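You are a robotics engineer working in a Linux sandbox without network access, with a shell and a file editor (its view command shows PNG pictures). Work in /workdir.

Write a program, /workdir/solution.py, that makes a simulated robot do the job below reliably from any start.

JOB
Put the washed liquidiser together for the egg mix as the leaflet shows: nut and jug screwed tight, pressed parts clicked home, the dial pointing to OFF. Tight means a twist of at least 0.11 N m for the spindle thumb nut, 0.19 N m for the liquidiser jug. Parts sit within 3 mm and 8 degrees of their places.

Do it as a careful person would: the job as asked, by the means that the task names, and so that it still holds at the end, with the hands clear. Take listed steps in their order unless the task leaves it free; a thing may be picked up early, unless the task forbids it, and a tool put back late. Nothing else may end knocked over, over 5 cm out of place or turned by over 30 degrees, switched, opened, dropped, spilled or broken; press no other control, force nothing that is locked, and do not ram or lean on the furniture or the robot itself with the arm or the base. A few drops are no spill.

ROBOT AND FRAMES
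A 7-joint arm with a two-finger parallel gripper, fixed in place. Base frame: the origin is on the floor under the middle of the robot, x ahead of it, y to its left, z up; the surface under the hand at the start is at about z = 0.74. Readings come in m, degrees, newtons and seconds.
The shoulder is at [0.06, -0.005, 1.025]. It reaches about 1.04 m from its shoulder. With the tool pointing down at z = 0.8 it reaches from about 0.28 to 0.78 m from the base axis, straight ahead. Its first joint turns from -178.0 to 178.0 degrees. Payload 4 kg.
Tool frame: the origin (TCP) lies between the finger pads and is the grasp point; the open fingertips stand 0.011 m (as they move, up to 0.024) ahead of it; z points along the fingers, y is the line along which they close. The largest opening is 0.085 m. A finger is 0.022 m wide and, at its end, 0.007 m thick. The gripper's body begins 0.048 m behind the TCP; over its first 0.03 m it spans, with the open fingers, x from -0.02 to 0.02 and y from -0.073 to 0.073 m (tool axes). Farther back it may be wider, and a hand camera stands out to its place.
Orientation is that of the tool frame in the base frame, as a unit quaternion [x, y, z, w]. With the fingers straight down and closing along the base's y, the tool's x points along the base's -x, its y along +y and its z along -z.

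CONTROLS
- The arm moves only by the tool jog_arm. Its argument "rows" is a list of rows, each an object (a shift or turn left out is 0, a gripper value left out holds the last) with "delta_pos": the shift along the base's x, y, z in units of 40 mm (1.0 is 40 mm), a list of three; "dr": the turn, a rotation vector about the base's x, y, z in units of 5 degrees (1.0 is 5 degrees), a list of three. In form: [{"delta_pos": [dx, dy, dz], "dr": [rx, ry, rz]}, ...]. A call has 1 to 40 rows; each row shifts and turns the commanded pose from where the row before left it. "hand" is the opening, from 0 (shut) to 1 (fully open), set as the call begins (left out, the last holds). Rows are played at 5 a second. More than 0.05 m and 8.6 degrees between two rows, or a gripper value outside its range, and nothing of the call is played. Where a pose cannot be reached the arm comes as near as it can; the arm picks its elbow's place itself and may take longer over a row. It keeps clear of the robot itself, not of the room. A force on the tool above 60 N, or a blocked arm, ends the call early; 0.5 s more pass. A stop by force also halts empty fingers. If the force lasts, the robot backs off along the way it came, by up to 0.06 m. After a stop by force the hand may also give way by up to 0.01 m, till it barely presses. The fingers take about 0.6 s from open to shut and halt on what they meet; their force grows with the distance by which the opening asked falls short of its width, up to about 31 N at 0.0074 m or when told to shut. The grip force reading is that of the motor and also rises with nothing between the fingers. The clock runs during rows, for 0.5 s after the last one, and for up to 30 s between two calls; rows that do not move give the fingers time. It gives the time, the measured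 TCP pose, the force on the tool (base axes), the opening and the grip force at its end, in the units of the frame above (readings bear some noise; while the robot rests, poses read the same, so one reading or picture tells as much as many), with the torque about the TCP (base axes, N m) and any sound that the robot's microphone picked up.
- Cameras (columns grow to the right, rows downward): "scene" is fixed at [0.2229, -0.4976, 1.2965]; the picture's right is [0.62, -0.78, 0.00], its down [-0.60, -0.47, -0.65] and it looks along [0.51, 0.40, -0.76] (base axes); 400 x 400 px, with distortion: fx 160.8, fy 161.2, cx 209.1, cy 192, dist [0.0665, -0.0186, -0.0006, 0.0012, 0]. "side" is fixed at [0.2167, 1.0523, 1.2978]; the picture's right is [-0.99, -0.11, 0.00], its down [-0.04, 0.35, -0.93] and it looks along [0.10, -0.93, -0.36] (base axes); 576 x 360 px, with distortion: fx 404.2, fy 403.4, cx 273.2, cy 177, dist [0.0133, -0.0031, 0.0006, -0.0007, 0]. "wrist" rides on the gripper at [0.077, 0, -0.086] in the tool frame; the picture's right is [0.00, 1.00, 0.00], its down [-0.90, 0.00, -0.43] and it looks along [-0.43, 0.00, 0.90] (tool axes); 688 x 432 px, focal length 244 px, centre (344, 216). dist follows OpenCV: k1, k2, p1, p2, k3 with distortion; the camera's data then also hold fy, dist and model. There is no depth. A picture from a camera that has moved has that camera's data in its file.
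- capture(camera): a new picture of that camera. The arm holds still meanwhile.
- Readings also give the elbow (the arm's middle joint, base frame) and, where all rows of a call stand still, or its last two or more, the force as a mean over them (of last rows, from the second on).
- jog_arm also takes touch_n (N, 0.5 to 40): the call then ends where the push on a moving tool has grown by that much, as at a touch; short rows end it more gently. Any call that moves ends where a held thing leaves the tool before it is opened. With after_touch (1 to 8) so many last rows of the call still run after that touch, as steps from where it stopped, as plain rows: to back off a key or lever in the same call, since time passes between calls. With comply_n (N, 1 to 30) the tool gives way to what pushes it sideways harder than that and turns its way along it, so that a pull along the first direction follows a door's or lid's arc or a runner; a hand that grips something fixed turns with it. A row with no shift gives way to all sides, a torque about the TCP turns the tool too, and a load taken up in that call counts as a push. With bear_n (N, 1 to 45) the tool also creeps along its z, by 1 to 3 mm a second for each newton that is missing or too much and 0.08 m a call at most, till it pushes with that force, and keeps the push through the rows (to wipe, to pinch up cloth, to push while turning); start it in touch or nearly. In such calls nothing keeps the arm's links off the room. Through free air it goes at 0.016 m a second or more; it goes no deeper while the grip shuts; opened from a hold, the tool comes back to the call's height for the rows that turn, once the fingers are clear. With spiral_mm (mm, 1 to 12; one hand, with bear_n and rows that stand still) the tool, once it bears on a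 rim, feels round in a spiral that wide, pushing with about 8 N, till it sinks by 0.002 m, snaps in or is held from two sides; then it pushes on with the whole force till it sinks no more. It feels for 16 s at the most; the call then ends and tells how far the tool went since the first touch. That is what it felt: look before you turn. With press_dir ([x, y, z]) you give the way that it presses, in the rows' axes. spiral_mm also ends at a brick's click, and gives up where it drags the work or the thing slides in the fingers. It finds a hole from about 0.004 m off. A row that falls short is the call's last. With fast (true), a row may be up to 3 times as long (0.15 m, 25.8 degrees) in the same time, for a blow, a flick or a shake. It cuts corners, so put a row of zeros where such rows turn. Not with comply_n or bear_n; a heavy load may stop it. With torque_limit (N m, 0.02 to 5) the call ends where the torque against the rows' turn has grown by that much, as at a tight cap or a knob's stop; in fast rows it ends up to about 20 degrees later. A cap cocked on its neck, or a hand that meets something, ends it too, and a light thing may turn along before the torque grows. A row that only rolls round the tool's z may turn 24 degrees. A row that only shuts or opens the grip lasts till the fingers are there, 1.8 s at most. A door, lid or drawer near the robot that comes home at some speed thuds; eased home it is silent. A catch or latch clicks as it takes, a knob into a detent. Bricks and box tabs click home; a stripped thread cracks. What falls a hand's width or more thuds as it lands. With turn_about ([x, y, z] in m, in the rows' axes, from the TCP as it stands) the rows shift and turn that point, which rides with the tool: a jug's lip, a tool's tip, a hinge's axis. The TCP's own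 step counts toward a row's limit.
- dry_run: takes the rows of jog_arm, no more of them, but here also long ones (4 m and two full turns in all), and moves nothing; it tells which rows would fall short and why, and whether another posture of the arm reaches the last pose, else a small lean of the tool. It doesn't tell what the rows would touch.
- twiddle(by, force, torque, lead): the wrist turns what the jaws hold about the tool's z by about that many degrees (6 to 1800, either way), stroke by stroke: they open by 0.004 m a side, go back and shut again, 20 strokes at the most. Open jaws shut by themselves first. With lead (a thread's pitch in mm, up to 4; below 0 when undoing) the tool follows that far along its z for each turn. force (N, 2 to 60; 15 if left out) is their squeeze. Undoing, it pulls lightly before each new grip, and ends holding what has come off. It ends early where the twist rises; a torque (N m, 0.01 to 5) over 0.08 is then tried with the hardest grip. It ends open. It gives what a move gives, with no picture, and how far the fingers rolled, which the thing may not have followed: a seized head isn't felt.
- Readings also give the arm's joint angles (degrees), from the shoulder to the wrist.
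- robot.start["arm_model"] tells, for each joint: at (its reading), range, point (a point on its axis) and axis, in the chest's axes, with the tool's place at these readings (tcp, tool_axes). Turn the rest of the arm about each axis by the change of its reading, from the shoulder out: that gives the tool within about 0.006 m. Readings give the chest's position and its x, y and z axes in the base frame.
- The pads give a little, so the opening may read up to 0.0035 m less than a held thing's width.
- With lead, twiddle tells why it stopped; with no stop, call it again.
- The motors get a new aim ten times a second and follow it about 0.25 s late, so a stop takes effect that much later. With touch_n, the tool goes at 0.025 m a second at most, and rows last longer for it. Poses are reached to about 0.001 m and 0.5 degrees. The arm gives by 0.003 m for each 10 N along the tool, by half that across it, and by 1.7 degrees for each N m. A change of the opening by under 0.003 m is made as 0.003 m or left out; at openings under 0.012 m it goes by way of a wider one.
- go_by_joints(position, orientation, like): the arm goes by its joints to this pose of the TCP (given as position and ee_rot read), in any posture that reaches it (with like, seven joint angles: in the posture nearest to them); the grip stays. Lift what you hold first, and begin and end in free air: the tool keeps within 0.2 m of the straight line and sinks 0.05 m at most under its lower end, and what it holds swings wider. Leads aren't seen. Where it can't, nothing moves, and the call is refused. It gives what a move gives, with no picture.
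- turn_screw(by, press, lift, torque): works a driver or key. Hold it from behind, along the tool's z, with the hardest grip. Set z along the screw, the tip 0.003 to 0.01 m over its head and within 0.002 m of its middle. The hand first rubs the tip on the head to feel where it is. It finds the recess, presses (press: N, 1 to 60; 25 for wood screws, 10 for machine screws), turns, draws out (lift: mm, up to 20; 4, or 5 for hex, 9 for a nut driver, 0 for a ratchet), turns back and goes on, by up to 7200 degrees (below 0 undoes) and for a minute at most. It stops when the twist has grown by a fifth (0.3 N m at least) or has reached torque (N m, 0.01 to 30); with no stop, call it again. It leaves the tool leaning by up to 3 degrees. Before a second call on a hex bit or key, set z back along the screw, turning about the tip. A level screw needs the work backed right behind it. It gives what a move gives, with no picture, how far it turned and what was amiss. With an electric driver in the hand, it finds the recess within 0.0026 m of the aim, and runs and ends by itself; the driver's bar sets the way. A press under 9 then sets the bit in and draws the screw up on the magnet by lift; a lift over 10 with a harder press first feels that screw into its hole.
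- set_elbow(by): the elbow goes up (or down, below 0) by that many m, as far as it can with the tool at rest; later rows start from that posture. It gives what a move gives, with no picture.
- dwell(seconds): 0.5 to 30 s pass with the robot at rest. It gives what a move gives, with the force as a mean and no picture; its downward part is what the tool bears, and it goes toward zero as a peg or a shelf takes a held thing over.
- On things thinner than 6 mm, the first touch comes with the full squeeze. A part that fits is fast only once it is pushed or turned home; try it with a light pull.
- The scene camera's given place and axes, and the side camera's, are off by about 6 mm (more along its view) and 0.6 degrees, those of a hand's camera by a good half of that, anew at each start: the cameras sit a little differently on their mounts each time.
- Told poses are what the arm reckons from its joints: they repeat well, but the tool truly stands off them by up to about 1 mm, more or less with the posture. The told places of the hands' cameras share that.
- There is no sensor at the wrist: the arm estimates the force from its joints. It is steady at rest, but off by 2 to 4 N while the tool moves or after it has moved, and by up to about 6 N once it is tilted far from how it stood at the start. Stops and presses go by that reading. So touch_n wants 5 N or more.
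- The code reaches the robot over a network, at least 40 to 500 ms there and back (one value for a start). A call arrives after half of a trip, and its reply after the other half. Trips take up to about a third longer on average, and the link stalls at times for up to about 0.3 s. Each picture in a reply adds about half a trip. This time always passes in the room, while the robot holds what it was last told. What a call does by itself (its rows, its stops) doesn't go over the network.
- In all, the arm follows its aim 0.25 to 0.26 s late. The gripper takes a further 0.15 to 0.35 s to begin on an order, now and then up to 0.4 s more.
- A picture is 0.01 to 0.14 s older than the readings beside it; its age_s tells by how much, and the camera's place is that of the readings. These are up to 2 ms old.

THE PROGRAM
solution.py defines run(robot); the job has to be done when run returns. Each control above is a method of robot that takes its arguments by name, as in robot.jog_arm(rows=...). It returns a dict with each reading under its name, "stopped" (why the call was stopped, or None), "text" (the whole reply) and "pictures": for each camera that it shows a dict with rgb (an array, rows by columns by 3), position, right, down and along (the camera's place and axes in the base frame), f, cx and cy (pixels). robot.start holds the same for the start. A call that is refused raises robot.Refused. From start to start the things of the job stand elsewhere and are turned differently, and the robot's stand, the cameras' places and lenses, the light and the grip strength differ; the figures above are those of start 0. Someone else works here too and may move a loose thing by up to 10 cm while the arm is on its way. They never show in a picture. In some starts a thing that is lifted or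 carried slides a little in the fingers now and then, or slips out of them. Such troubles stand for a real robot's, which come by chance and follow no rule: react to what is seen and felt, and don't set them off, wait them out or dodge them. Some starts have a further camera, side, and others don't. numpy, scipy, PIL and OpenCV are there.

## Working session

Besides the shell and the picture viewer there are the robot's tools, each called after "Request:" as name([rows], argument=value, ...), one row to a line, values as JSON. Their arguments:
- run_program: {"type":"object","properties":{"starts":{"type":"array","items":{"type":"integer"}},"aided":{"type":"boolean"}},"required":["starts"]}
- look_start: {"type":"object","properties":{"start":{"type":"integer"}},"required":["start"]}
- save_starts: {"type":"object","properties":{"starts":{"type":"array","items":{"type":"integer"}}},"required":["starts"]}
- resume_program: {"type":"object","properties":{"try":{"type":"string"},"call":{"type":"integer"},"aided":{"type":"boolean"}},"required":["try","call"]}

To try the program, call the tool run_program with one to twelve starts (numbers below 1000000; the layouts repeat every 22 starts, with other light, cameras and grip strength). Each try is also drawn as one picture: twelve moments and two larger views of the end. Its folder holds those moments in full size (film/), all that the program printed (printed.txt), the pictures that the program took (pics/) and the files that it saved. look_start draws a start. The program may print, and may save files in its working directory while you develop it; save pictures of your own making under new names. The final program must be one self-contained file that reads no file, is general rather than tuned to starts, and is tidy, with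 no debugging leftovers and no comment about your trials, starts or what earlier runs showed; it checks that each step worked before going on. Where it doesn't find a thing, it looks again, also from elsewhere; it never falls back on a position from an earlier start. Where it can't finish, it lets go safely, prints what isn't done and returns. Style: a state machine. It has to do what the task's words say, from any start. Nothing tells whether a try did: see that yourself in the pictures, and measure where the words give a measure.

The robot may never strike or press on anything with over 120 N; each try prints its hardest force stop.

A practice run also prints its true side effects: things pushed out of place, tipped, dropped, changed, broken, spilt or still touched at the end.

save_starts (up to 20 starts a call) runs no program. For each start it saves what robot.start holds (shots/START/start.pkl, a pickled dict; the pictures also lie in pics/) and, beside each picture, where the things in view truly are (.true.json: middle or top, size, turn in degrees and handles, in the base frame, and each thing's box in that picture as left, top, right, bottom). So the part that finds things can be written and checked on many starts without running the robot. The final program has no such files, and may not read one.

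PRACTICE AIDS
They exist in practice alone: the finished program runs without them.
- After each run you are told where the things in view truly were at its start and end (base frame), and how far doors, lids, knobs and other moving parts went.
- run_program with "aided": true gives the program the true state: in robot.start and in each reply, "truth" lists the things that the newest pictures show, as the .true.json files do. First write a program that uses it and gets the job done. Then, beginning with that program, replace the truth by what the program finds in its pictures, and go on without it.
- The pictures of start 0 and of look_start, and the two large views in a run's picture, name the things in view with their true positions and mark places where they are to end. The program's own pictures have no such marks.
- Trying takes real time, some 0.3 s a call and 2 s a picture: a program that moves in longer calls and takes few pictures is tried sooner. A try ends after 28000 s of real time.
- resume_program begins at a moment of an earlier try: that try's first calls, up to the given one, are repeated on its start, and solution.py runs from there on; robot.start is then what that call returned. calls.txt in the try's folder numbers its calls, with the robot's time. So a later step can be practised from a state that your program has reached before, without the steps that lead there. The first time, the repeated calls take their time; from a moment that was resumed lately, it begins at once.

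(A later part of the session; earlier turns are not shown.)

```bash
cd /workdir && cat src/1_model.py
```

```text
"""Puts the liquidiser together in the order of its leaflet.

The wrist camera finds the parts and is calibrated on the liquidiser's base. A state machine
then takes the parts one by one, lines each up with its seat, fastens it and checks the result.
Lengths are in metres and angles in degrees.
"""
from collections import Counter
from dataclasses import dataclass
from functools import cached_property
from itertools import product

import cv2
import numpy as np
from scipy import ndimage
from scipy.optimize import least_squares
from scipy.spatial.transform import Rotation

MM = 0.001
X, Y, Z = np.eye(3)
FLAT = X + Y
TABLE = 0.74


# ---------------------------------------------------------------------------- geometry

def sin(angle):
    return np.sin(np.radians(angle))


def cos(angle):
    return np.cos(np.radians(angle))


def wrap(angle, period=360):
    return (angle + period / 2) % period - period / 2


def bearing(vector):
    return np.degrees(np.arctan2(vector[..., 1], vector[..., 0]))


def span(vector):
    """Length in plan view."""
    return np.hypot(vector[..., 0], vector[..., 1])


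def turn(axis, angle):
    return Rotation.from_rotvec(np.radians(angle) * axis).as_matrix()


def rotation_vector(matrix):
    return Rotation.from_matrix(matrix).as_rotvec(degrees=True)


def circle(radius, height=0.0, count=48):
    angles = np.arange(count) * 360 / count
    return np.c_[radius * cos(angles), radius * sin(angles), np.full(count, height)]


def sample(image, pixels):
    """The image's values at these pixels, interpolated; zero outside it."""
    flat = np.clip(pixels, -9, 9999).reshape(-1, pixels.shape[-2], 2).astype(np.float32)
    return cv2.remap(image, flat, None, cv2.INTER_LINEAR).reshape(pixels.shape[:-1] + image.shape[2:])


def corners(box):
    return np.array(list(product(*box)))


class Pose:
    """A position p with the axes R; `@` applies it to another pose or to points."""

    def __init__(self, p, R=np.eye(3)):
        self.p, self.R = np.asarray(p, float), R

    def __matmul__(self, other):
        if isinstance(other, Pose):
            return Pose(self.p + self.R @ other.p, self.R @ other.R)
        return self.p + np.asarray(other) @ self.R.T

    def inverse(self):
        return Pose(-self.p @ self.R, self.R.T)

    def moved(self, shift):
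        return Pose(self.p + shift, self.R)

    def turned(self, angle, axis=Z):
        return Pose(self.p, turn(axis, angle) @ self.R)

    @property
    def yaw(self):
        return bearing(self.R[:, 0])

    @property
    def tilt(self):
        return np.degrees(np.arctan2(span(self.R[:, 2]), self.R[2, 2]))


# ---------------------------------------------------------------------------- the liquidiser

@dataclass(frozen=True, eq=False)
class Kind:
    """A kind of part. Its frame lies in the middle of its foot."""
    name: str
    paint: str
    profile: tuple           # corners of its section: radius, height, radius, ... (mm)
    width: float = 0.0       # of the part where it is gripped
    grip_height: float = 0.0  # of the fingertips over its foot
    fastening: str = 'rest'
    travel: float = 0.001    # from the first touch down to its seat
    period: int = 0          # the turn after which it looks the same; 0 if it is round
    count: int = 1
    rests: tuple = ()        # the tilts at which it may lie after a fall

    @cached_property
    def rims(self):
        """The radius and height of each circular edge."""
        return np.array([rim for rim in np.reshape(self.profile, (-1, 2)) if rim[0]]) * MM

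    @cached_property
    def section(self):
        """1 inside the part, by height and radius in tenths of a millimetre."""
        outline = np.reshape(self.profile, (-1, 2)) * 10
        inside = np.zeros(outline.max(0)[::-1].astype(int) + 2, np.float32)
        return cv2.erode(cv2.fillPoly(inside, [outline.astype(np.int32)], 1), np.ones((5, 5)))

    @property
    def radius(self):
        return self.rims[:, 0].max()

    @property
    def height(self):
        return self.rims[:, 1].max()


BUTTON = Kind('pulse button', 'green', (0, 8, 3.8, 0, 9.3, 0, 9.5, 14.1, 0, 14.1),
              0.020, 0.004, 'press', rests=(90, 180))
DIAL = Kind('speed dial', 'grey', (0, 8, 3.8, 0, 16, 0.6, 15.5, 17.4, 0, 17.4),
            0.032, 0.005, 'press', period=360, rests=(87, 180))
BUFFER = Kind('rubber buffer', 'blue', (0, 8, 3.5, 0, 6.2, 0, 5.8, 11.8, 0, 11.8),
              0.013, 0.003, 'press', count=4, rests=(90, 180))
GEAR = Kind('drive gear', 'red', (0, 8, 3.8, 0, 10.6, 0.4, 10.2, 10.8, 0, 10.8),
            0.022, 0.003, 'press', rests=(90, 180))
COLLAR = Kind('jug collar', 'grey', (0, 0, 36, 1, 36.3, 23.6, 32.4, 24, 30, 18.2, 30, 4, 22, 5,
                                     7.6, 5, 7.6, 10.5, 2.8, 12, 2, 50, 0, 50),
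              0.072, 0.006, period=180)
RING = Kind('seal ring', 'red', (21.8, 0.3, 28.8, 0.3, 29, 7.4, 21.8, 7.6),
            0.007, 0.0025)
DISC = Kind('frothing disc', 'grey', (3.4, 0, 19.5, 1.5, 7.7, 2, 7.2, 12.1, 3.4, 12.6),
            0.015, 0.0055, rests=(140, 180))
STAR = Kind('egg beater star', 'yellow', (3.3, 0, 7.5, 0, 7.2, 12, 3.3, 12.4),
            0.016, 0.008, period=60, rests=(148, 180))
NUT = Kind('spindle thumb nut', 'grey', (0, 8, 3.5, 0, 9.3, 0, 9.4, 16.1, 0, 16.1),
           0.020, 0.005, 'screw', 0.006, rests=(90, 180))
JUG = Kind('liquidiser jug', 'clear', (45.8, 131.2, 47.5, 128, 49.2, 130.6),
           0.004, 0.107, 'screw', 0.0045, period=360, rests=(85,))
LID = Kind('jug lid', 'grey', (13.4, 0, 44, 0, 50.4, 10.6, 20.6, 11, 20.6, 25.8, 15, 27.6, 13.4, 25),
           0.042, 0.015, 'press')
STOPPER = Kind('filler stopper', 'teal', (0, 0, 11.4, 0, 13.3, 2, 13.3, 8, 17, 8, 17, 21.6, 15, 23.9, 0, 23.9),
               0.034, 0.012, 'press', rests=(90, 180))
BASE = Kind('liquidiser base', 'cream', (0, 0, 66, 0, 66, 80, 0, 80), period=360)
PARTS = (BUTTON, DIAL, BUFFER, GEAR, COLLAR, RING, DISC, STAR, NUT, JUG, LID, STOPPER)

# What stands out from the drums, as boxes (x, y and z range in mm), repeated every period.
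LUGS = {COLLAR: ((36, 54), (-5.8, 5.8), (4, 23.4)),
        STAR: ((8, 20), (-1.3, 1.3), (0, 5)),
        JUG: ((45, 85), (-5, 5), (45, 122))}

WALL_RADIUS = {RING: 0.0255, JUG: 0.0453}  # at the fingertips
JUG_TAPER = 5
JUG_BODY = (0.029, 0), (0.04, 0.045)  # radius and height; only the jug's rim shows clear edges

# The base's frame lies on the table under the middle of its deck, with the panel towards -y.
DECK, PANEL, SPINDLE_TOP = 0.0853, 0.044, 0.1483
BASE_BLOCKS = (((-66, 66), (-66, 66), 85.3, 35), ((-54, 54), (-129, -60), 44, 5),
               ((38, 50), (-12, 12), 116, 0), ((-50, -38), (-12, 12), 116, 0))  # x, y, top, rounding
PIN = (-0.003, 0.003), (-0.003, 0.003), 0.01


@dataclass(frozen=True, eq=False)
class Step:
    """A part and its seat in the base's frame. The dial's x axis is its red mark."""
    kind: Kind
    seat: tuple
    yaw: float = 0.0


STEPS = (Step(BUTTON, (0.031, -0.099, PANEL)),
         Step(DIAL, (-0.019, -0.099, PANEL), yaw=90),
         *(Step(BUFFER, (x, y, DECK)) for x, y in product((-0.023, 0.023), repeat=2)),
         Step(GEAR, (0, 0, DECK)),
         Step(COLLAR, (0, 0, 0.0983)),
         Step(RING, (0, 0, 0.1033)),
         Step(DISC, (0, 0, 0.1103)),
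         Step(STAR, (0, 0, 0.1233)),
         Step(NUT, (0, 0, 0.1363)),
         Step(JUG, (0, 0, 0.1118)),
         Step(LID, (0, 0, 0.236)),
         Step(STOPPER, (0, 0, 0.255)))


def lug_poses(kind):
    return [Pose(0 * Z, turn(Z, a)) for a in range(0, 360, kind.period)] if kind in LUGS else []


def hull_points(kind):
    """Points whose convex hull encloses the part, but for the jug's handle."""
    rims = [circle(*rim, 24) for rim in kind.rims]
    if kind is JUG:
        return np.vstack(rims + [circle(*rim, 24) for rim in JUG_BODY])
    return np.vstack(rims + [pose @ (corners(LUGS[kind]) * MM) for pose in lug_poses(kind)])


def middle_of(kind, pose):
    return pose @ (kind.height / 2 * Z)


def resting_poses(kind, place, step):
    """The ways in which a fallen part may lie at a place, with headings a step apart."""
    poses = []
    for tilt in (0, *kind.rests):
        for heading in range(0, 360 if tilt % 180 else kind.period % 360 or 1, step):
            R = turn(Z, heading) @ turn(Y, tilt)
            lowest = (hull_points(kind) @ R[2]).min()
            poses.append(Pose(place - lowest * Z - middle_of(kind, Pose(0 * Z, R)) * FLAT, R))
    return poses


def line(start, end, count):
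    """Points along a straight edge, and its direction at each."""
    start, end = np.array(start), np.array(end)
    along = np.linspace(0.08, 0.92, count)[:, None]
    return start + along * (end - start), np.tile((end - start) / np.linalg.norm(end - start), (count, 1))


def loop(points):
    """A closed edge, and its direction at each point."""
    directions = np.roll(points, -1, 0) - np.roll(points, 1, 0)
    return points, directions / np.linalg.norm(directions, axis=1, keepdims=True)


def edges_of(kind, eye):
    """The part's edges that can be seen from eye, in its own frame: points and directions."""
    if kind is BASE:
        rays = circle(1, 0, 96)
        deck = 0.0517 * rays / np.linalg.norm(rays, 3.35, axis=1, keepdims=True) + DECK * Z
        panel = [(x, y, PANEL) for x, y in ((-0.0466, -0.068), (-0.0466, -0.1216),
                                            (0.0466, -0.1216), (0.0466, -0.068))]
        edges = [loop(deck)] + [line(a, b, 16) for a, b in zip(panel, panel[1:])]
    else:
        edges = [loop(circle(r, z, int(16 + 1500 * r))) for r, z in kind.rims]
        for (r, z), (next_r, next_z) in zip(kind.rims, kind.rims[1:]):
            if next_z - z > 0.008 and span(eye) > 2 * r:  # the two sides of a wall
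                for side in (-1, 1):
                    ray = turn(Z, bearing(eye) + side * np.degrees(np.arccos(r / span(eye))))[:, 0]
                    edges.append(line(r * ray + z * Z, next_r * ray + next_z * Z, 6))
        if kind in (COLLAR, STAR):
            (near, far), sides, (_, top) = np.array(LUGS[kind]) * MM
            edges += [line(pose @ (near, y, top), pose @ (far, y, top), kind.period // 15)
                      for pose in lug_poses(kind) for y in sides]
    points, directions = map(np.vstack, zip(*edges))
    sight = eye - points
    sight /= np.linalg.norm(sight, axis=1, keepdims=True)
    probes = points + np.geomspace(0.5 * MM, 0.1, 40)[:, None, None] * sight
    hidden = sample(kind.section, np.stack([span(probes), probes[..., 2]], -1) * 10 / MM).any(0)
    return points[~hidden], directions[~hidden]


# ---------------------------------------------------------------------------- the gripper

WIDE_OPEN = 0.085
TILTS = range(-35, 56, 5)  # of the fingers, at which camera and wrist stay off the table


def tip_ahead(opening):
    """How far the fingertips stand ahead of the TCP; they swing on links."""
    return np.sqrt(0.05715 ** 2 - (opening / 2 - 0.0052) ** 2) - 0.0327


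def finger_boxes(opening):
    """Boxes round both fingers and their links, in the tool frame."""
    tip, gap = tip_ahead(opening), opening / 2
    sections = ((11, 7, 0, 6), (11, 10, 6, 18), (11, 13, 18, 38), (14, 26, 38, 55), (20, 42, 55, 72))
    return [((-x * MM, x * MM), (side * gap, side * min(gap + thick * MM, 0.073)),
             (tip - rear * MM, tip - front * MM))
            for x, thick, front, rear in sections for side in (-1, 1)
            ] + [((-0.02, 0.02), (-0.073, 0.073), (-0.078, -0.048))]


def hand_points(opening):
    """Points on the fingers, the palm, the wrist, the camera and its line of sight."""
    boxes = finger_boxes(opening) + [((-0.038, 0.038), (-0.07, 0.07), (-0.15, -0.078)),
                                     ((-0.058, 0.047), (-0.04, 0.04), (-0.31, -0.08)),
                                     ((0.04, 0.08), (-0.05, 0.05), (-0.19, -0.14)),
                                     ((0.05, 0.103), (-0.035, 0.035), (-0.13, -0.07))]
    points = [corners([np.linspace(*x, 5), np.linspace(*y, 3), z]) for x, y, z in boxes]
    return np.vstack(points + [line((0.025, 0, -0.005), (0.077, 0, -0.086), 6)[0]])


def facing(heading, tilt=0.0, lean=0.0):
    """Tool axes with x along a heading: fingers down, tilted ahead and leaning sideways."""
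    return turn(Z, heading) @ turn(X, lean) @ turn(Y, -tilt) @ np.diag([1.0, -1.0, -1.0])


@dataclass
class Grip:
    """A way to hold a part."""
    tool: Pose                # in the part's frame
    approach: float           # the opening on the way to it
    width: float              # the opening on it
    release: float            # the opening that lets it go
    down: Pose = Pose(0 * Z)  # the part's pose over a place on the table, when it is set down there


def grip_on(kind, heading, tilt=0.0, side=0):
    """Across the part, from inside for the soft ring, or (side = 1 or -1) on its wall."""
    anchor = (kind.grip_height + 0.004 * abs(sin(tilt))) * Z
    width, lean = kind.width, 0
    if side:
        anchor = anchor + side * WALL_RADIUS[kind] * turn(Z, heading)[:, 1]
        lean = -side * JUG_TAPER if kind is JUG else 0
        approach, release = 0.026, 0.026
    elif kind is RING:
        approach, width, release = 0.012, 0.030, 0.019
    else:
        approach, release = min(width + 0.015, WIDE_OPEN), width + 0.007
    R = facing(heading, tilt, lean)
    fingertip = np.array([-0.007 * np.clip(tilt / 25, -1, 1), 0, tip_ahead(width)])
    return Grip(Pose(anchor - R @ fingertip, R), approach, width, release)


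def grip_on_fallen(kind, part, heading, tilt):
    """Across a part that isn't upright, with the tilt for setting it down that rights it most."""
    R = facing(heading, tilt)
    points = hull_points(kind)
    body = part @ points
    width = np.ptp(body @ R[:, 1])
    anchor = body[span(points) > 0.9 * span(points).max()].mean(0) + 0.003 * R[:, 2]
    anchor[2] = max(anchor[2], body[:, 2].min() + 0.0015 + 0.011 * abs(sin(tilt)))
    tool = part.inverse() @ Pose(anchor - tip_ahead(width) * R[:, 2], R)
    down = min((Pose(0 * Z, facing(0, other) @ tool.R.T) for other in TILTS), key=lambda pose: pose.tilt)
    if down.tilt > part.tilt - 65:
        down = Pose(0 * Z, part.R)
    lowest = (down @ np.vstack([points, tool @ corners(finger_boxes(width)[0])]))[:, 2].min()
    opening = min(width + 0.018, WIDE_OPEN)
    return Grip(tool, opening, width, opening, down.moved(-lowest * Z))


def block(pose, x, y, top, rounding=0.0):
    """An upright obstacle with rounded corners: middle, half sizes, rounding and top."""
    return pose @ Pose((np.mean(x), np.mean(y), top)), np.array([np.ptp(x), np.ptp(y)]) / 2, rounding


def lug_blocks(kind, pose):
    if kind not in (COLLAR, JUG):
        return []
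    x, y, (_, top) = np.array(LUGS[kind]) * MM
    return [block(pose @ lug, x, y, top) for lug in lug_poses(kind)]


def blocks_of(kind, pose):
    if kind is BASE:
        return [block(pose, *(np.multiply(size, MM) for size in sizes)) for sizes in BASE_BLOCKS]
    if pose.tilt > 10:
        body = pose @ hull_points(kind)
        middle = middle_of(kind, pose) * FLAT
        r = span(body - middle).max()
        return [block(Pose(middle), (-r, r), (-r, r), body[:, 2].max(), r)]
    return [block(pose, (-r, r), (-r, r), top, r) for r, top in kind.rims + MM] + lug_blocks(kind, pose)


def clearance(points, blocks):
    """Each point's distance from the nearest block; below zero inside one."""
    gaps = np.full(points.shape[:-1], 1.0)
    for top, half, rounding in blocks:
        local = top.inverse() @ points
        beyond = np.abs(local[..., :2]) - half + rounding
        aside = span(np.maximum(beyond, 0)) + np.minimum(beyond.max(-1), 0) - rounding
        gaps = np.minimum(gaps, np.maximum(aside, local[..., 2]))
    return gaps
```

```bash
cd /workdir && cat src/2_vision.py
```

```text
# ---------------------------------------------------------------------------- vision

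# Hues as (log red/green, log blue/green), counted from the hue of the table's wood.
PAINTS = {'wood': (0, 0), 'grey': (-0.34, 0.56), 'blue': (-0.7, 1.0), 'teal': (-1.1, 0.5),
          'green': (-0.95, -0.08), 'yellow': (-0.25, -0.5), 'red': (0.45, 0.15)}
# How far a first guess at a part's place and turn may be off.
LEEWAY = {STAR: (3 * MM, 30), COLLAR: (3 * MM, 10), JUG: (12 * MM, 6)}


def hue_of(rgb):
    logs = np.log(rgb + 4)
    return logs[..., [0, 2]] - logs[..., [1]]


def hull(pixels):
    return cv2.convexHull(pixels.astype(np.float32))[:, 0]


def centroid(polygon):
    moments = cv2.moments(polygon)
    return np.array([moments['m10'], moments['m01']]) / max(moments['m00'], 1e-6)


def overlap(first, second):
    """Intersection over union of two convex polygons."""
    shared = cv2.intersectConvexConvex(first, second)[0]
    return shared / (cv2.contourArea(first) + cv2.contourArea(second) - shared)


@dataclass
class Optics:
    """What all views share and the program refines as it goes."""
    mount: Pose                # the camera's told pose on the tool
    error: Pose = Pose(0 * Z)  # its true pose in the told one
    wood: np.ndarray = None    # the table's colour


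@dataclass(eq=False)
class Sighting:
    kind: Kind
    pose: Pose
    score: float

    @property
    def middle(self):
        return middle_of(self.kind, self.pose)


def best_first(sightings):
    return sorted(sightings, key=lambda sighting: -sighting.score)


class View:
    """A picture of the wrist camera."""

    def __init__(self, picture, opening, optics):
        self.rgb = cv2.GaussianBlur(np.asarray(picture['rgb'], np.float32), (0, 0), 0.7)
        axes = np.array([picture[name] for name in ('right', 'down', 'along')]).T
        self.told = Pose(picture['position'], Rotation.from_matrix(axes).as_matrix())
        self.focal, self.middle = picture['f'], np.array([picture['cx'], picture['cy']]) - 0.5
        self.opening, self.optics = opening, optics

    @property
    def camera(self):
        return self.told @ self.optics.error

    @property
    def tool(self):
        return self.told @ self.optics.mount.inverse()

    def project(self, points):
        seen = self.camera.inverse() @ points
        return self.middle + self.focal * seen[..., :2] / np.maximum(seen[..., 2:], MM)

    def on_level(self, pixel, height):
        camera = self.camera
        ray = camera.R @ np.r_[(pixel - self.middle) / self.focal, 1]
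        return camera.p + ray * (height - camera.p[2]) / min(ray[2], -0.01)

    def slant(self, point):
        """The angle from the vertical under which a point is seen."""
        sight = self.camera.p - point
        return np.degrees(np.arctan2(span(sight), sight[..., 2]))

    def apart(self, first, second):
        """How far two poses lie apart across the line of sight."""
        sight = first.p - self.camera.p
        return np.linalg.norm(np.cross(second.p - first.p, sight)) / np.linalg.norm(sight)

    def unhidden(self, margin):
        """1 where the gripper, grown by a margin in pixels, is out of the way."""
        mask = np.ones(self.rgb.shape[:2], np.float32)
        for box in finger_boxes(self.opening):
            cv2.fillConvexPoly(mask, hull(self.project(self.tool @ corners(box))).astype(np.int32), 0)
        return cv2.erode(mask, np.ones((2 * margin + 1,) * 2), borderValue=0)

    @cached_property
    def hue(self):
        return hue_of(self.rgb) - hue_of(self.optics.wood)

    @cached_property
    def paints(self):
        """For each paint, the pixels that come nearest to it."""
        nearest = np.argmin([((self.hue - hue) ** 2).sum(2) for hue in np.float32(list(PAINTS.values()))], 0)
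        return {'clear': self.greyness > 0.2} | {paint: nearest == index for index, paint in enumerate(PAINTS)}

    @cached_property
    def gradients(self):
        """Of brightness and of two colour differences, along the columns and along the rows."""
        mix = np.float32([[0.3, 0.4, 0.3], [0.7, -0.7, 0], [-0.35, -0.35, 0.7]])
        weight = self.unhidden(3)[..., None] / (cv2.GaussianBlur(self.rgb, (0, 0), 5) + 12)
        return [(weight * cv2.Scharr(self.rgb, -1, *order, scale=1 / 32)) @ mix.T for order in ((1, 0), (0, 1))]

    def edges(self, kind, pose):
        """A part's visible edge points in the room, and their normals in the picture."""
        points, directions = edges_of(kind, pose.inverse() @ self.camera.p)
        along = self.project(pose @ (points + 0.1 * MM * directions)) - self.project(pose @ points)
        return pose @ points, along[:, ::-1] * (-1, 1) / (span(along)[:, None] + 1e-9)

    def contrast(self, kind, pixels, normals):
        """How clearly an edge with these normals shows at these pixels."""
        by_column, by_row = (sample(gradient, pixels) for gradient in self.gradients)
        across = by_column * normals[:, :1] + by_row * normals[:, 1:]
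        along = by_row * normals[:, :1] - by_column * normals[:, 1:]
        if kind is BASE:  # black inside, cream outside
            across, along = np.maximum(across[..., :1], 0), along[..., :1]
        return np.sqrt(np.linalg.norm(across, axis=-1) + 0.01) - np.sqrt(np.linalg.norm(along, axis=-1) + 0.01)

    def edge_contrast(self, kind, pose):
        points, normals = self.edges(kind, pose)
        return self.contrast(kind, self.project(points), normals)

    def align(self, kind, pose, reach, swing=0.0, axes=np.eye(3)):
        """Shifts a pose by up to reach along two axes, and turns it by up to swing, till the
        part's edges lie on those of the picture."""
        reach = np.broadcast_to(reach, 2)
        step = np.linalg.norm(pose @ (kind.height * Z) - self.camera.p) / self.focal
        for _ in range(3):
            points, normals = self.edges(kind, pose)
            angle_step = np.degrees(step / span(points - pose.p).max())
            ranges = [np.linspace(-r, r, 2 * int(np.ceil(r / s)) + 1)
                      for r, s in zip((*reach, swing), (step, step, angle_step))]
            shifts = corners(ranges[:2]) @ axes.T[:2]
            scores = np.array([
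                self.contrast(kind, self.project((points - pose.p) @ turn(Z, angle).T + pose.p
                                                 + shifts[:, None]), normals).mean(1)
                for angle in ranges[2]])
            best_angle, best_shift = np.unravel_index(scores.argmax(), scores.shape)
            pose = pose.moved(shifts[best_shift]).turned(ranges[2][best_angle])
            reach, swing, step = np.minimum(reach, step), min(swing, angle_step), step / 3
        return Sighting(kind, pose, scores.max())

    def blobs(self, paint, neck):
        """Convex outlines of the whole patches of a paint, each with the share of wood round it.
        Patches are parted where they are narrower than a neck, in pixels."""
        clear = self.unhidden(10) > 0
        mask = cv2.morphologyEx(np.uint8(self.paints[paint]), cv2.MORPH_OPEN,
                                cv2.getStructuringElement(cv2.MORPH_ELLIPSE, (neck, neck)))
        labels, _ = ndimage.label(mask & clear, np.ones((3, 3)))
        for index, box in enumerate(ndimage.find_objects(labels), 1):
            window = tuple(slice(max(side.start - 6, 0), side.stop + 6) for side in box)
            patch = labels[window] == index
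            if not 14 <= patch.sum() <= 30000:
                continue
            distance = ndimage.distance_transform_edt(~patch)
            if clear[window][distance < 2].all():
                pixels = np.argwhere(patch)[:, ::-1] + (window[1].start, window[0].start)
                outline = hull(np.vstack([hull(pixels) + 0.5 * side for side in circle(1, 0, 4)[:, :2]]))
                fringe = paint == 'grey' and (patch.sum() < 0.55 * cv2.contourArea(outline) or (
                    self.paints['blue'][window][distance < 2].sum() > 0.15 * patch.sum()))
                if not fringe:
                    yield outline, self.paints['wood'][window][(distance > 3) & (distance < 6)].mean()

    def cover(self, kind, outline, pose):
        """Slides a pose on its level till the part covers an outline, and rates the match."""
        points, height = hull_points(kind), middle_of(kind, pose)[2]
        for _ in range(3):
            drawn = hull(self.project(pose @ points))
            pose = pose.moved(self.on_level(centroid(outline), height) - self.on_level(centroid(drawn), height))
        return Sighting(kind, pose, overlap(outline, hull(self.project(pose @ points))))

    def find_painted(self, paint, fallen=(), level=TABLE):
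        """The parts of a paint on a level. Those of the kinds that have fallen may lie anyhow."""
        kinds = [kind for kind in PARTS if kind.paint == paint]
        astray = set(kinds) & set(fallen)
        least_wood = 0 if level > TABLE else 0.3 if astray else 0.55
        fits = []
        for neck in (1, 5, 9, 15) if astray else (1,):
            for outline, wood in self.blobs(paint, neck):
                foot = self.on_level(centroid(outline), level)
                if wood < least_wood or self.slant(foot) > 52:
                    continue
                plan = np.array([self.on_level(pixel, level) for pixel in outline]) - foot
                upright = Pose(foot).turned(bearing(plan[span(plan).argmax()]))
                covers = [self.cover(kind, outline, guess) for kind in kinds
                          for guess in (resting_poses(kind, foot, 10) if kind in fallen else [upright])]
                fits += [self.align(cover.kind, cover.pose, *LEEWAY.get(cover.kind, (3 * MM, 0)))
                         for cover in best_first(covers)[:8]
                         if cover.score > (0.65 if paint in ('grey', 'clear') else 0.3)]
        fits = best_first(fit for fit in fits if fit.score > 0.08)
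        return [fit for rank, fit in enumerate(fits)
                if all(span(fit.middle - better.middle) > better.kind.radius for better in fits[:rank])]

    def ring_peaks(self, image, height, inner, outer):
        """The places on a level where the image is higher on one ring than on another, best first."""
        cell = 2 * MM
        offsets = np.arange(-0.42, 0.42, cell)
        grid = np.stack(np.meshgrid(offsets, offsets, [height]), -1)[:, :, 0] + self.camera.p * FLAT
        pixels = self.project(grid)
        seen = sample(self.unhidden(10), pixels)
        plan = sample(image.astype(np.float32), pixels) * seen
        reach = np.arange(-34, 35) * cell
        spots = np.stack(np.meshgrid(reach, reach), -1)
        quarters = []
        for quarter in range(4):
            means = []
            for low, high in (inner, outer):
                kernel = (span(spots) >= low) & (span(spots) <= high) & (bearing(spots) // 90 % 4 == quarter)
                share = cv2.filter2D(seen, -1, kernel / kernel.sum())
                means.append(np.where(share > 0.4, cv2.filter2D(plan, -1, kernel / kernel.sum())
                                      / np.maximum(share, 0.4), np.nan))
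            quarters.append(np.nan_to_num(means[0] - means[1]))
        response = np.sort(quarters, 0)[:2].mean(0)
        peaks = (response == ndimage.maximum_filter(response, 31)) & (response > 0.06)
        return grid[peaks][np.argsort(-response[peaks])] * FLAT + TABLE * Z

    @cached_property
    def greyness(self):
        grey = np.float32(PAINTS['grey'])
        return np.clip(self.hue @ grey / (grey @ grey), 0, 1).astype(np.float32)

    def find_jug(self):
        """The jug is clear but for its grey rim and handle."""
        dark_grey = self.greyness - np.log(self.rgb[..., 0] + 4)
        for foot in self.ring_peaks(dark_grey, TABLE + JUG.height, (0.046, 0.049), (0.038, 0.043))[:20]:
            sighting = self.align(JUG, Pose(foot), 4 * MM)
            if sighting.score > 0.1:
                sighting.pose = self.along_handle(sighting.pose)
                yield sighting

    def find_base(self):
        """The base has a black deck and a black panel in a cream body."""
        darkness = -np.log(self.rgb[..., 2] + 4)
        for foot in self.ring_peaks(darkness, TABLE + DECK, (0.03, 0.048), (0.058, 0.064))[:4]:
            poses = [Pose(foot).turned(yaw) for yaw in range(0, 360, 4)]
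            panel = corners((np.linspace(-0.04, 0.04, 7), (-0.085, -0.1, -0.115), (PANEL,)))
            points = self.project(np.array([pose @ panel for pose in poses]))
            black = self.greyness * np.clip(darkness + np.log(self.optics.wood[0]), 0, 1) * self.unhidden(10)
            fit = ndimage.gaussian_filter1d(sample(black.astype(np.float32), points).mean(1), 1.5, mode='wrap')
            sighting = self.align(BASE, poses[fit.argmax()], 10 * MM, 10)
            if sighting.score > 0.2:
                yield sighting

    def along_handle(self, jug):
        """Turns the jug's pose so that its x axis runs along the handle."""
        spoke = line((0.052, 0, 0.115), (0.082, 0, 0.115), 10)[0]
        probes = np.array([jug.turned(angle) @ [spoke, spoke + 0.009 * Y, spoke - 0.009 * Y]
                           for angle in range(360)])
        on, left, right = sample(self.greyness, self.project(probes)).mean(2).T
        return jug.turned(ndimage.gaussian_filter1d(2 * on - left - right, 2, mode='wrap').argmax())

    def along_lugs(self, kind, pose, swing):
        """Turns a pose by up to swing, till the part's ears or blades lie on those of the picture."""
        return max((pose.turned(angle) for angle in np.arange(-swing, swing, 0.5)),
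                   key=lambda turned: self.edge_contrast(kind, turned).sum())

    def along_mark(self, dial):
        """Turns the dial's pose so that its x axis runs along the red mark. None if it shows none."""
        spots = corners([np.arange(-15, 15, 0.25)] * 2 + [[0]]) * MM
        spots = spots[span(spots) < 0.014]
        redness = sample(self.hue, self.project(dial @ (spots + DIAL.height * Z)))[:, 0]
        redness -= np.median(redness)
        if redness.max() < 0.3:
            return None
        weights = np.maximum(redness - redness.max() / 2, 0)
        axis = np.linalg.eigh(np.cov(spots.T, aweights=weights))[1][:, -1]
        return dial.turned(bearing(axis * (weights @ spots @ axis)))

    def find_all(self, fallen=()):
        painted = [found for paint in list(PAINTS)[1:] for found in self.find_painted(paint, fallen)]
        clear = self.find_painted('clear', fallen) if JUG in fallen else []
        jugs = [*self.find_jug()] or [found for found in clear if found.pose.tilt > 10]
        return [*painted, *jugs, *self.find_base()]

    def ring_sticks_out(self, seat):
        """Whether red shows beside the band that the ring covers when it lies flat on its seat."""
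        beside = seat @ np.vstack([circle(radius, RING.height) for radius in (0.013, 0.036)])
        return sample(np.float32(self.paints['red']), self.project(beside)).mean() > 0.08

    def evidence(self, kind, pose):
        """How well the view bears a pose out: by its edges, and by the hole in the end it shows."""
        total = np.minimum(self.edge_contrast(kind, pose) - 0.07, 0.1).sum()
        eye = pose.inverse() @ self.camera.p
        if abs(eye[2]) > 0.35 * np.linalg.norm(eye):
            height, row = (kind.height, -15) if eye[2] > 0 else (0, 15)
            middle, around = (sample(self.rgb, self.project(pose @ circle(r, height))).max(1).mean() + 4
                              for r in (MM, 4 * MM))
            hole = np.clip(10 * np.log(around / middle) - 2, -2, 2)
            total += -hole if kind.section[row, 5] else hole
        return total


def how_it_lies(views, kind, place):
    """The pose of a fallen part near a place, from two views."""
    rated = []
    for guess in resting_poses(kind, place, 10):
        first, second = (view.align(kind, guess, 7 * MM).pose for view in views)
        score = views[0].evidence(kind, first) + views[1].evidence(kind, second)
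        rated.append(Sighting(kind, first.moved((second.p - first.p) / 2),
                              score - span(second.p - first.p) / (3 * MM)))
    return best_first(rated)[0]


def wood_colour(views):
    """The middle colour of all that is brown in the middle of these views."""
    colours = np.vstack([view.rgb[::4, ::4][view.unhidden(60)[::4, ::4] > 0] for view in views])
    hues = hue_of(colours)
    return np.median(colours[hues[:, 0] - hues[:, 1] > 0.6], axis=0)


def calibrate(views, base, optics):
    """Fits the camera's mounting error and the base's pose to the base's edges in many views.
    Gives that pose and the misfit that is left, in pixels."""
    matches = []
    offsets = np.arange(-3, 3.1, 0.25)[:, None, None]
    for view in views:
        sighting = view.align(BASE, base, 14 * MM, 3)
        if sighting.score > 0.2:
            points, normals = view.edges(BASE, sighting.pose)
            pixels = view.project(points) + offsets * normals
            contrast = np.maximum(view.contrast(BASE, pixels, normals), 0)
            sharp = (contrast.max(0) > 0.25) & (contrast[[0, -1]].max(0) < 0.7 * contrast.max(0))
            weights = contrast[:, sharp, None] ** 3
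            matches.append((view, sighting.pose.inverse() @ points[sharp], normals[sharp],
                            (pixels[:, sharp] * weights).sum(0) / weights.sum(0)))
    if len(matches) < 3:
        return base, np.inf

    def apply(values):
        optics.error = Pose(values[:3] * MM, Rotation.from_rotvec(values[3:6], degrees=True).as_matrix())
        return base.moved((values[6] * X + values[7] * Y) * MM).turned(values[8])

    def misfit(values):
        pose = apply(values)
        return np.concatenate([((view.project(pose @ points) - pixels) * normals).sum(1)
                               for view, points, normals, pixels in matches])

    fit = least_squares(misfit, np.zeros(9), loss='soft_l1', f_scale=0.3)
    return apply(fit.x), np.median(np.abs(fit.fun))
```

```bash
cd /workdir && cat src/3_arm.py src/dev.py; cat off.py trk.py sm.py ed.py
```

```text
# ---------------------------------------------------------------------------- the arm

class Slipped(Exception):
    """The part has left the fingers."""


class Blocked(Exception):
    """A move did not get where it should."""


def screwed(pose, axis, angle, pitch):
    """A pose turned clockwise and down round an upright axis."""
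    return Pose(axis - angle / 360 * pitch * Z).turned(-angle) @ Pose(-axis) @ pose


class Arm:
    """Moves the tool to absolute poses, and keeps track of the pose it was last told."""
    UPPER_ARM, FOREARM, HAND = 0.4208, 0.3143, 0.3095
    REACH = (0.27, 0.724)  # from the shoulder to the wrist
    SWING_RADIUS = 0.6

    def __init__(self, robot):
        self.robot, self.reading = robot, robot.start
        first, second = robot.start['arm_model']['point'][:2]
        self.shoulder = np.add(robot.start['chest position'], (first[0], first[1], second[2]))
        self.aim = self.pose
        self.clicked = False

    @property
    def pose(self):
        return Pose(self.reading['position'], Rotation.from_quat(self.reading['ee_rot']).as_matrix())

    @property
    def opening(self):
        return self.reading['width']

    def azimuth(self, point):
        return bearing(point - self.shoulder)

    def distance(self, point):
        return span(point - self.shoulder)

    def place(self, azimuth, distance, height):
        return self.shoulder * FLAT + (distance * cos(azimuth), distance * sin(azimuth), height)

    def wrist(self, pose):
        return pose @ (-self.HAND * Z)

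    def roll(self, pose):
        """Nearly the angle of the last joint."""
        return wrap(bearing(pose.R[:, 1]) + 90 - self.azimuth(self.wrist(pose)))

    def elbow(self, pose):
        azimuth, upper = self.posture(pose)[:2]
        return self.shoulder + turn(Z, azimuth) @ (sin(upper), 0, cos(upper)) * self.UPPER_ARM

    def stretches_to(self, pose):
        """Whether the elbow and the wrist's bend allow a pose."""
        wrist = self.wrist(pose)
        return (self.REACH[0] < np.linalg.norm(wrist - self.shoulder) < self.REACH[1]
                and (wrist - self.elbow(pose)) @ pose.R[:, 2] > self.FOREARM * cos(115))

    def reaches(self, pose):
        return self.stretches_to(pose) and abs(self.roll(pose)) < 152

    def posture(self, pose):
        """Rough joint angles for a pose, with the elbow straight up."""
        wrist = self.wrist(pose) - self.shoulder
        bend = np.degrees(np.arccos(np.clip((wrist @ wrist - self.UPPER_ARM ** 2 - self.FOREARM ** 2)
                                            / (2 * self.UPPER_ARM * self.FOREARM), -1, 1)))
        upper = np.degrees(np.arctan2(span(wrist), wrist[2])
                           - np.arctan2(self.FOREARM * sin(bend), self.UPPER_ARM + self.FOREARM * cos(bend)))
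        fingers = pose.R[:, 2] @ turn(Z, bearing(wrist))
        pitch = np.degrees(np.arctan2(fingers[0], fingers[2])) % 360
        return [float(angle) for angle in (bearing(wrist), upper, 0, bend, 0, pitch - upper - bend, self.roll(pose))]

    def forearm_points(self, pose):
        """Points on the underside of the forearm."""
        middle = line(self.wrist(pose), self.elbow(pose), 8)[0] - 0.05 * Z
        across = turn(Z, self.azimuth(middle[0]))[:, 1]
        return np.vstack([middle + side * across for side in (-0.04, 0, 0.04)])

    def call(self, control, **arguments):
        """Runs a control, and gives the reason why it stopped early, if it did."""
        self.reading = getattr(self.robot, control)(**arguments)
        text, stopped = self.reading['text'], self.reading['stopped'] or ''
        self.clicked |= 'snap' in text or 'click' in text
        if 'commanded pose is now the measured' in text or 'out of reach' in text:
            self.aim = self.pose
        if 'left the tool' in text:
            raise Slipped
        return stopped

    def move(self, *poses, stride=0.04, **options):
        """Goes through the poses in straight lines. Gives True if a guard in the options ended it."""
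        origin, rows = self.aim, []
        for pose in poses:
            shift, spin = pose.p - self.aim.p, rotation_vector(pose.R @ self.aim.R.T)
            count = int(max(np.linalg.norm(shift) / stride, np.linalg.norm(spin) / 7)) + 1
            rows += [{'delta_pos': (shift / count / 0.04).tolist(), 'dr': (spin / count / 5).tolist()}] * count
            self.aim = pose
        for first in range(0, len(rows), 40):
            stopped = self.call('jog_arm', rows=rows[first:first + 40], **options)
            if stopped:
                way = poses[-1].p - origin.p
                if "row's line" in self.reading['text']:
                    self.aim = origin.moved(way * ((self.pose.p - origin.p) @ way) / (way @ way))
                else:
                    self.aim = self.pose
                if 'asked' in stopped:
                    return True
                raise Blocked(stopped)
            if 'out of reach' in self.reading['text'] and np.linalg.norm(self.pose.p - poses[-1].p) > 0.02:
                raise Blocked('a pose is out of reach')
        return False

    def lift(self, height, **options):
        return self.move(self.aim.moved(height * Z), **options)

    def touch_down(self, depth, force=5):
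        """Lowers the tool by up to depth. Gives True if it touched something."""
        return self.lift(-depth, stride=0.004, touch_n=force)

    def relax(self):
        """Takes the push off the tool."""
        self.lift(self.pose.p[2] - self.aim.p[2], stride=0.008)

    def screw(self, axis, angle, stride, pitch, torque):
        """Turns the tool clockwise and down round an upright axis. Gives True if the torque ended it."""
        count = int(np.ceil(angle / stride))
        row = {'delta_pos': [0, 0, -angle / count / 360 * pitch / 0.04], 'dr': [0, 0, -angle / count / 5]}
        pivot = (axis - self.aim.p) * FLAT
        self.aim = screwed(self.aim, axis, angle, pitch)
        stopped = self.call('jog_arm', rows=[row] * count, turn_about=pivot.tolist(), torque_limit=torque)
        if stopped and 'asked' not in stopped:
            raise Blocked(stopped)
        return bool(stopped)

    def set_hand(self, opening):
        self.call('jog_arm', rows=[{}, {}], hand=min(opening / WIDE_OPEN, 1.0))

    def swing(self, pose):
        stopped = self.call('go_by_joints', position=pose.p.tolist(), like=self.posture(pose),
                            orientation=Rotation.from_matrix(pose.R).as_quat().tolist())
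        self.aim = self.pose if stopped else pose
        if stopped:
            raise Blocked(stopped)

    def within_reach(self, pose):
        """The pose with the fingers tilted from or to the robot as far as it takes to reach it."""
        axis = -turn(Z, self.azimuth(pose.p))[:, 1]
        tilted = (pose.turned(tilt, axis) for tilt in sorted(range(-60, 80, 2), key=abs))
        return next(filter(self.stretches_to, tilted), pose)

    def raised(self, pose, level):
        return self.within_reach(pose.moved(max(level - pose.p[2], 0) * Z))

    def travel(self, goal, level):
        """Rises to a level, draws in, swings round by the joints, reaches out and comes down gently.
        Gives True if the tool touched something on the way down."""
        radius = min(self.distance(self.aim.p), self.distance(goal.p), self.SWING_RADIUS)

        def way_up(pose):
            high = self.raised(pose, level)
            drawn_in = self.place(self.azimuth(pose.p), max(radius, 0.4), high.p[2])
            return high, self.within_reach(Pose(drawn_in, facing(bearing(pose.R[:, 1]) + 90)))

        high, drawn_in = way_up(self.aim)
        self.move(high, high, drawn_in)
        high, drawn_in = way_up(goal)
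        self.swing(drawn_in)
        self.move(high)
        return self.move(goal, touch_n=12)



# ======================= development wrapper
import pickle as _pk, time as _time, traceback as _tb
np.set_printoptions(suppress=True, precision=1, linewidth=200)
def LOG(*a):
    with open('log.txt', 'a') as f: print(*a, file=f)
_KIND = {k.name: k for k in PARTS + (BASE,)}
def true_pose(t):
    k = _KIND[t['name']]; p = Pose([*t['centre'][:2], t['foot_top_z'][0] if k is not BASE else .74]).turned(t['yaw'])
    if k is BASE: p = p @ Pose(.031 * Y)
    if k is JUG: p = p @ Pose(-.018 * X)
    if k is DIAL: p = p.turned(90)
    return p
def _plain(o):
    if isinstance(o, Pose): return ('Pose', o.p, o.R)
    if isinstance(o, Step): return ('Step', STEPS.index(o))
    if isinstance(o, Kind): return ('Kind', o.name)
    if isinstance(o, (Sighting, Grip, Optics, Table)): return ('Obj', type(o).__name__, {k: _plain(v) for k, v in vars(o).items() if k != 'grid'})
    if isinstance(o, dict): return ('Dict', type(o).__name__, [(_plain(k), _plain(v)) for k, v in o.items()])
    if isinstance(o, (list, tuple, set)): return ('Seq', type(o).__name__, [_plain(v) for v in o])
    return o
def _unplain(o):
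    if not isinstance(o, tuple): return o
    if o[0] == 'Pose': return Pose(*o[1:])
    if o[0] == 'Step': return STEPS[o[1]]
    if o[0] == 'Kind': return _KIND[o[1]]
    if o[0] == 'Obj':
        c = globals()[o[1]]; x = Table() if c is Table else c.__new__(c); vars(x).update({k: _unplain(v) for k, v in o[2].items()}); return x
    if o[0] == 'Dict': return eval(o[1])({_unplain(k): _unplain(v) for k, v in o[2]})
    return eval(o[1])(_unplain(v) for v in o[2])
def _state(job): return _plain({k: v for k, v in vars(job).items() if k not in ('robot', 'arm', 'mounts') and not callable(v) and not isinstance(v, View)})
class _Rob:
    def __init__(s, r): s.r = r; s.start = r.start; s.Refused = r.Refused; s.n = 0; s.truth = None; s.state = ''
    def __getattr__(s, name):
        def f(**k):
            s.n += 1
            try: o = getattr(s.r, name)(**k)
            except s.Refused as e: LOG('   REFUSED', s.n, name, {a: b for a, b in k.items() if a != 'rows'}, e); raise
            if name == 'capture':
                s.truth = o.get('truth'); pic = dict(o['pictures'][k['camera']]); pic.pop('rgb')
                _pk.dump(dict(pic=pic, truth=s.truth, opening=s.job.arm.opening, state=s.state, job=_state(s.job)), open(f'c{s.n:04d}.pkl', 'wb'))
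            else:
                ex = [l.replace("the force on the tool changed by as much as was asked; the commanded pose now lies on the row's line, as far along as the tool got", 'touch') for l in o['text'].split('\n') if not l.startswith(('chest', 'elbow', 'time', 'position', 'ee_rot', 'force:', 'ft_torque', 'width', 'grip_force', 'joint', 'mean force'))]
                LOG('     .', s.n, name[:3], {a: round(b, 3) for a, b in k.items() if isinstance(b, (int, float))}, 't', o['time'], o['position'], 'F', o['force'], 'w', o['width'], o['grip_force'], 'j', np.round(o['joint angles']).astype(int).tolist(), *ex)
            return o
        return f
RESUME = None
DROP = 0
DROP_FROM = 0
def run(robot):
    R = _Rob(robot); job = R.job = Job(R); t0 = _time.time()
    al = View.align
    def align(v, kind, pose, *a, **k):
        s = al(v, kind, pose, *a, **k)
        if {x.name for x in _tb.extract_stack()[-3:]} & {'find_jug', 'find_base', 'find_painted'} and _tb.extract_stack()[-2].name != 'calibrate': return s
        T = [t for t in R.truth or [] if t['name'] == kind.name]; e = ''
        if T:
            t = min(T, key=lambda t: np.linalg.norm(true_pose(t).p - s.pose.p)); tp = true_pose(t); ax = turn(Z, bearing(v.tool.R[:, 1]) + 90)
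            e = f"err {(s.pose.p - tp.p) @ ax * 1000} yaw {wrap(s.pose.yaw - tp.yaw, kind.period) if kind.period else 0:.1f} tilt {t['tilt']}"
        LOG('   fit', R.n, kind.name.split()[-1], f'{s.score:.2f}', 'shift', ((s.pose.p - pose.p) @ turn(Z, bearing(v.tool.R[:, 1]) + 90) * 1000)[:2], e)
        return s
    View.align = align
    def hook(name):
        f = getattr(job, name)
        def g():
            R.state = name
            LOG('STATE', name, job.step.kind.name.split()[-1] if job.step else '', 'call', R.n, f'real {_time.time() - t0:.0f} cpu {_time.process_time():.0f}', *([f'touch {1000 * (job.arm.pose.p[2] - job.seated):.1f}'] if name in ('press', 'release', 'screw_nut') else []), *([f'turned {job.turned:.0f}'] if job.step and job.kind in (JUG, NUT) else []))
            _pk.dump(dict(job=_state(job), aim=_plain(job.arm.aim), state=name, n=R.n), open(f'st{R.n:04d}_{name}.pkl', 'wb'))
            if DROP and name == 'line_up' and STEPS.index(job.step) >= DROP_FROM and not job.counts[job.step, 'injected']:
                job.counts[job.step, 'injected'] = 1
                rng = np.random.default_rng(R.n)
                job.arm.lift(rng.uniform(0, 0.01 if job.kind is JUG else DROP))
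                if job.kind.rests and rng.random() < 0.6: job.arm.move(job.arm.aim.turned(rng.uniform(25, 40), job.arm.aim.R[:, 1]))
                job.arm.set_hand(job.grip.approach); LOG('   injected drop'); raise Slipped
            return f()
        setattr(job, name, g)
    for n in STATE_NAMES: hook(n)
    if RESUME:
        import base64, zlib
        d = min((_pk.loads(zlib.decompress(base64.b64decode(r))) for r in RESUME), key=lambda d: span(_unplain(d['aim']).p - job.arm.pose.p)); vars(job).update(_unplain(d['job'])); job.arm.aim = _unplain(d['aim']); R.n = d['n']; job.begin = getattr(job, d['state'])
    try: job.run()
    except Exception: LOG('CRASH', _tb.format_exc()); print('CRASH')
    LOG('END', len(job.fitted), job.trouble, f'real {_time.time() - t0:.0f}')
import glob,pickle,time,sys,os,re
_s=open('src/dev.py').read()
exec(''.join(open(f).read() for f in sorted(glob.glob('src/[1-9]*.py')))+_s[:_s.index('class _Rob')])
from PIL import Image
from mont import mont
np.set_printoptions(suppress=True,precision=3,linewidth=200)
def caps(run):
    return [int(f[-8:-4]) for f in sorted(glob.glob(f'runs/{run}/c[0-9]*.pkl'))]
def meta(run,n): return pickle.load(open(f'runs/{run}/c{n:04d}.pkl','rb'))
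def view(run,n):
    C=caps(run);P=sorted(glob.glob(f'runs/{run}/pics/*_wrist.png'),key=lambda f:int(os.path.basename(f).split('_')[0]))[-len(C):]
    d=meta(run,n);pic=dict(d['pic']);pic['rgb']=np.array(Image.open(P[C.index(n)]).convert('RGB'))
    J=_unplain(d['job'])
    if J['optics'].wood is None or J['optics'].mount is None:
        o=_unplain(meta(run,C[-1])['job'])['optics'];J['optics'].wood=o.wood;J['optics'].mount=o.mount
    v=View(pic,d['opening'],J['optics']);v.raw=pic['rgb'];v.J=J;v.state=d['state'];v.truth=d['truth'] or []
    return v
def truth(v,kind,near=None):
    T=[true_pose(t) for t in v.truth if t['name']==kind.name]
    near=v.tool.p if near is None else near
    return min(T,key=lambda p:np.linalg.norm(p.p-near)) if T else None
def crop(v,centre,half=60,scale=3,items=(),gain=1):
    c=v.project(np.array(centre)).round().astype(int) if len(centre)==3 else np.array(centre)
    M=np.array([[scale,0,scale*(half-c[0])],[0,scale,scale*(half-c[1])]],float)
    im=cv2.warpAffine(np.clip(v.raw*float(gain),0,255).astype(np.uint8),M,(int(2*half*scale),)*2,flags=cv2.INTER_CUBIC)
    for kind,pose,col in items:
        P=v.edges(kind,pose)[0] if isinstance(kind,Kind) else kind
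        for q in v.project(P)@M[:,:2].T+M[:,2]: cv2.circle(im,tuple(q.round().astype(int)),1,col,-1)
    return im
unplain=_unplain
def job_of(v):
    j=Job.__new__(Job);vars(j).update(v.J)
    class R: start=pickle.load(open('shots/10/start.pkl','rb'))
    j.arm=Arm(R);return j
from off import *
def tr(run,lo,hi,name):
    last=None
    for n in caps(run):
        if lo<=n<=hi:
            d=meta(run,n);T=[(t['centre'],t['tilt'],t['yaw']) for t in d['truth'] or [] if t['name']==name]
            J=unplain(d['job'])
            if T!=last and T or d['state']=='take': print(run,n,d['state'],T,*((round(J['part'].tilt),round(bearing(J['part'].R[:,2])),'tool tilt',round(180-(J['part']@J['grip'].tool).tilt),'down',round(J['grip'].down.tilt),round(J['grip'].width,3)) if d['state']=='take' else ()))
            last=T
if __name__=='__main__':
  tr('027_start13',433,540,'seal ring')
  tr('027_start16',357,420,'seal ring')
  tr('027_start17',850,1000,'filler stopper')
  tr('027_start12',510,700,'egg beater star')
"""compact summary of dev runs: python sm.py 022"""
import sys,glob,re
AB=dict(begin='',survey='S',find_base='B',choose='',locate='l',approach='a',take='t',line_up='u',insert='i',press='p',release='r',put_down='PUT',lost='LOST',screw_nut='n',screw_jug='j',regrip_jug='g',back_off='BACK',report='',follow_base='FOLLOW',check='c',regrip_nut='g',inspect='INSP',search_base='SB')
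for d in sorted(glob.glob(f'runs/{sys.argv[1]}*')):
    out=[];last=None;ex=[]
    for l in open(d+'/log.txt'):
        w=l.split()
        if l.startswith('STATE'):
            k=w[2] if w[2]!='call' else '';n=w[w.index('call')+1];a=AB.get(w[1],w[1].upper())
            if w[1]=='choose' or (k!=last): 
                if w[1]!='choose': out.append(f' {k}@{n}:')
                last=k if w[1]!='choose' else None
            out.append(a if not a.isupper() or len(a)==1 else f'<{a}{n}>')
            if 'touch' in w and out[-2][0]=='i': out[-1]+=f"({w[w.index('touch')+1]})"
            if 'turned' in w and w[1]=='check': out[-1]+=f"[{w[-1]}]"
        elif re.search('REFUSED|left the tool|thud|crack|out of reach|blocked|above 60',l): ex.append(re.sub(r' F \[.*j \[[^]]*\]','',l.strip())[:200])
        elif l.startswith(('END','CRASH')) or not l.startswith('   ') or 'Error' in l: ex.append(l.strip()[:150])
    o=''.join(out);o=re.sub(r' \w+@\d+:(la|latuip\([^)]*\)rc|latuir\([^)]*\)c)(?= |$)','.',re.sub(r'<BACK\d+>l','l',o)) if len(sys.argv)<3 else o
    print(d[5:],o);[print('    ',e) for e in ex[-5:]]

class F:
    def __init__(s,n): s.n=[f for f in __import__('glob').glob('/workdir/src/*.py') if f.split('/')[-1].startswith(n)][0]; s.s=open(s.n).read()
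    def sub(s,a,b):
        assert s.s.count(a)==1,(s.s.count(a),a)
        s.s=s.s.replace(a,b); s.w()
    def between(s,a,b,new):
        assert s.s.count(a)==1,(s.s.count(a),a)
        i=s.s.index(a);j=s.s.index(b,i+1);s.s=s.s[:i]+new+s.s[j:]; s.w()
    def w(s): open(s.n,'w').write(s.s)
```

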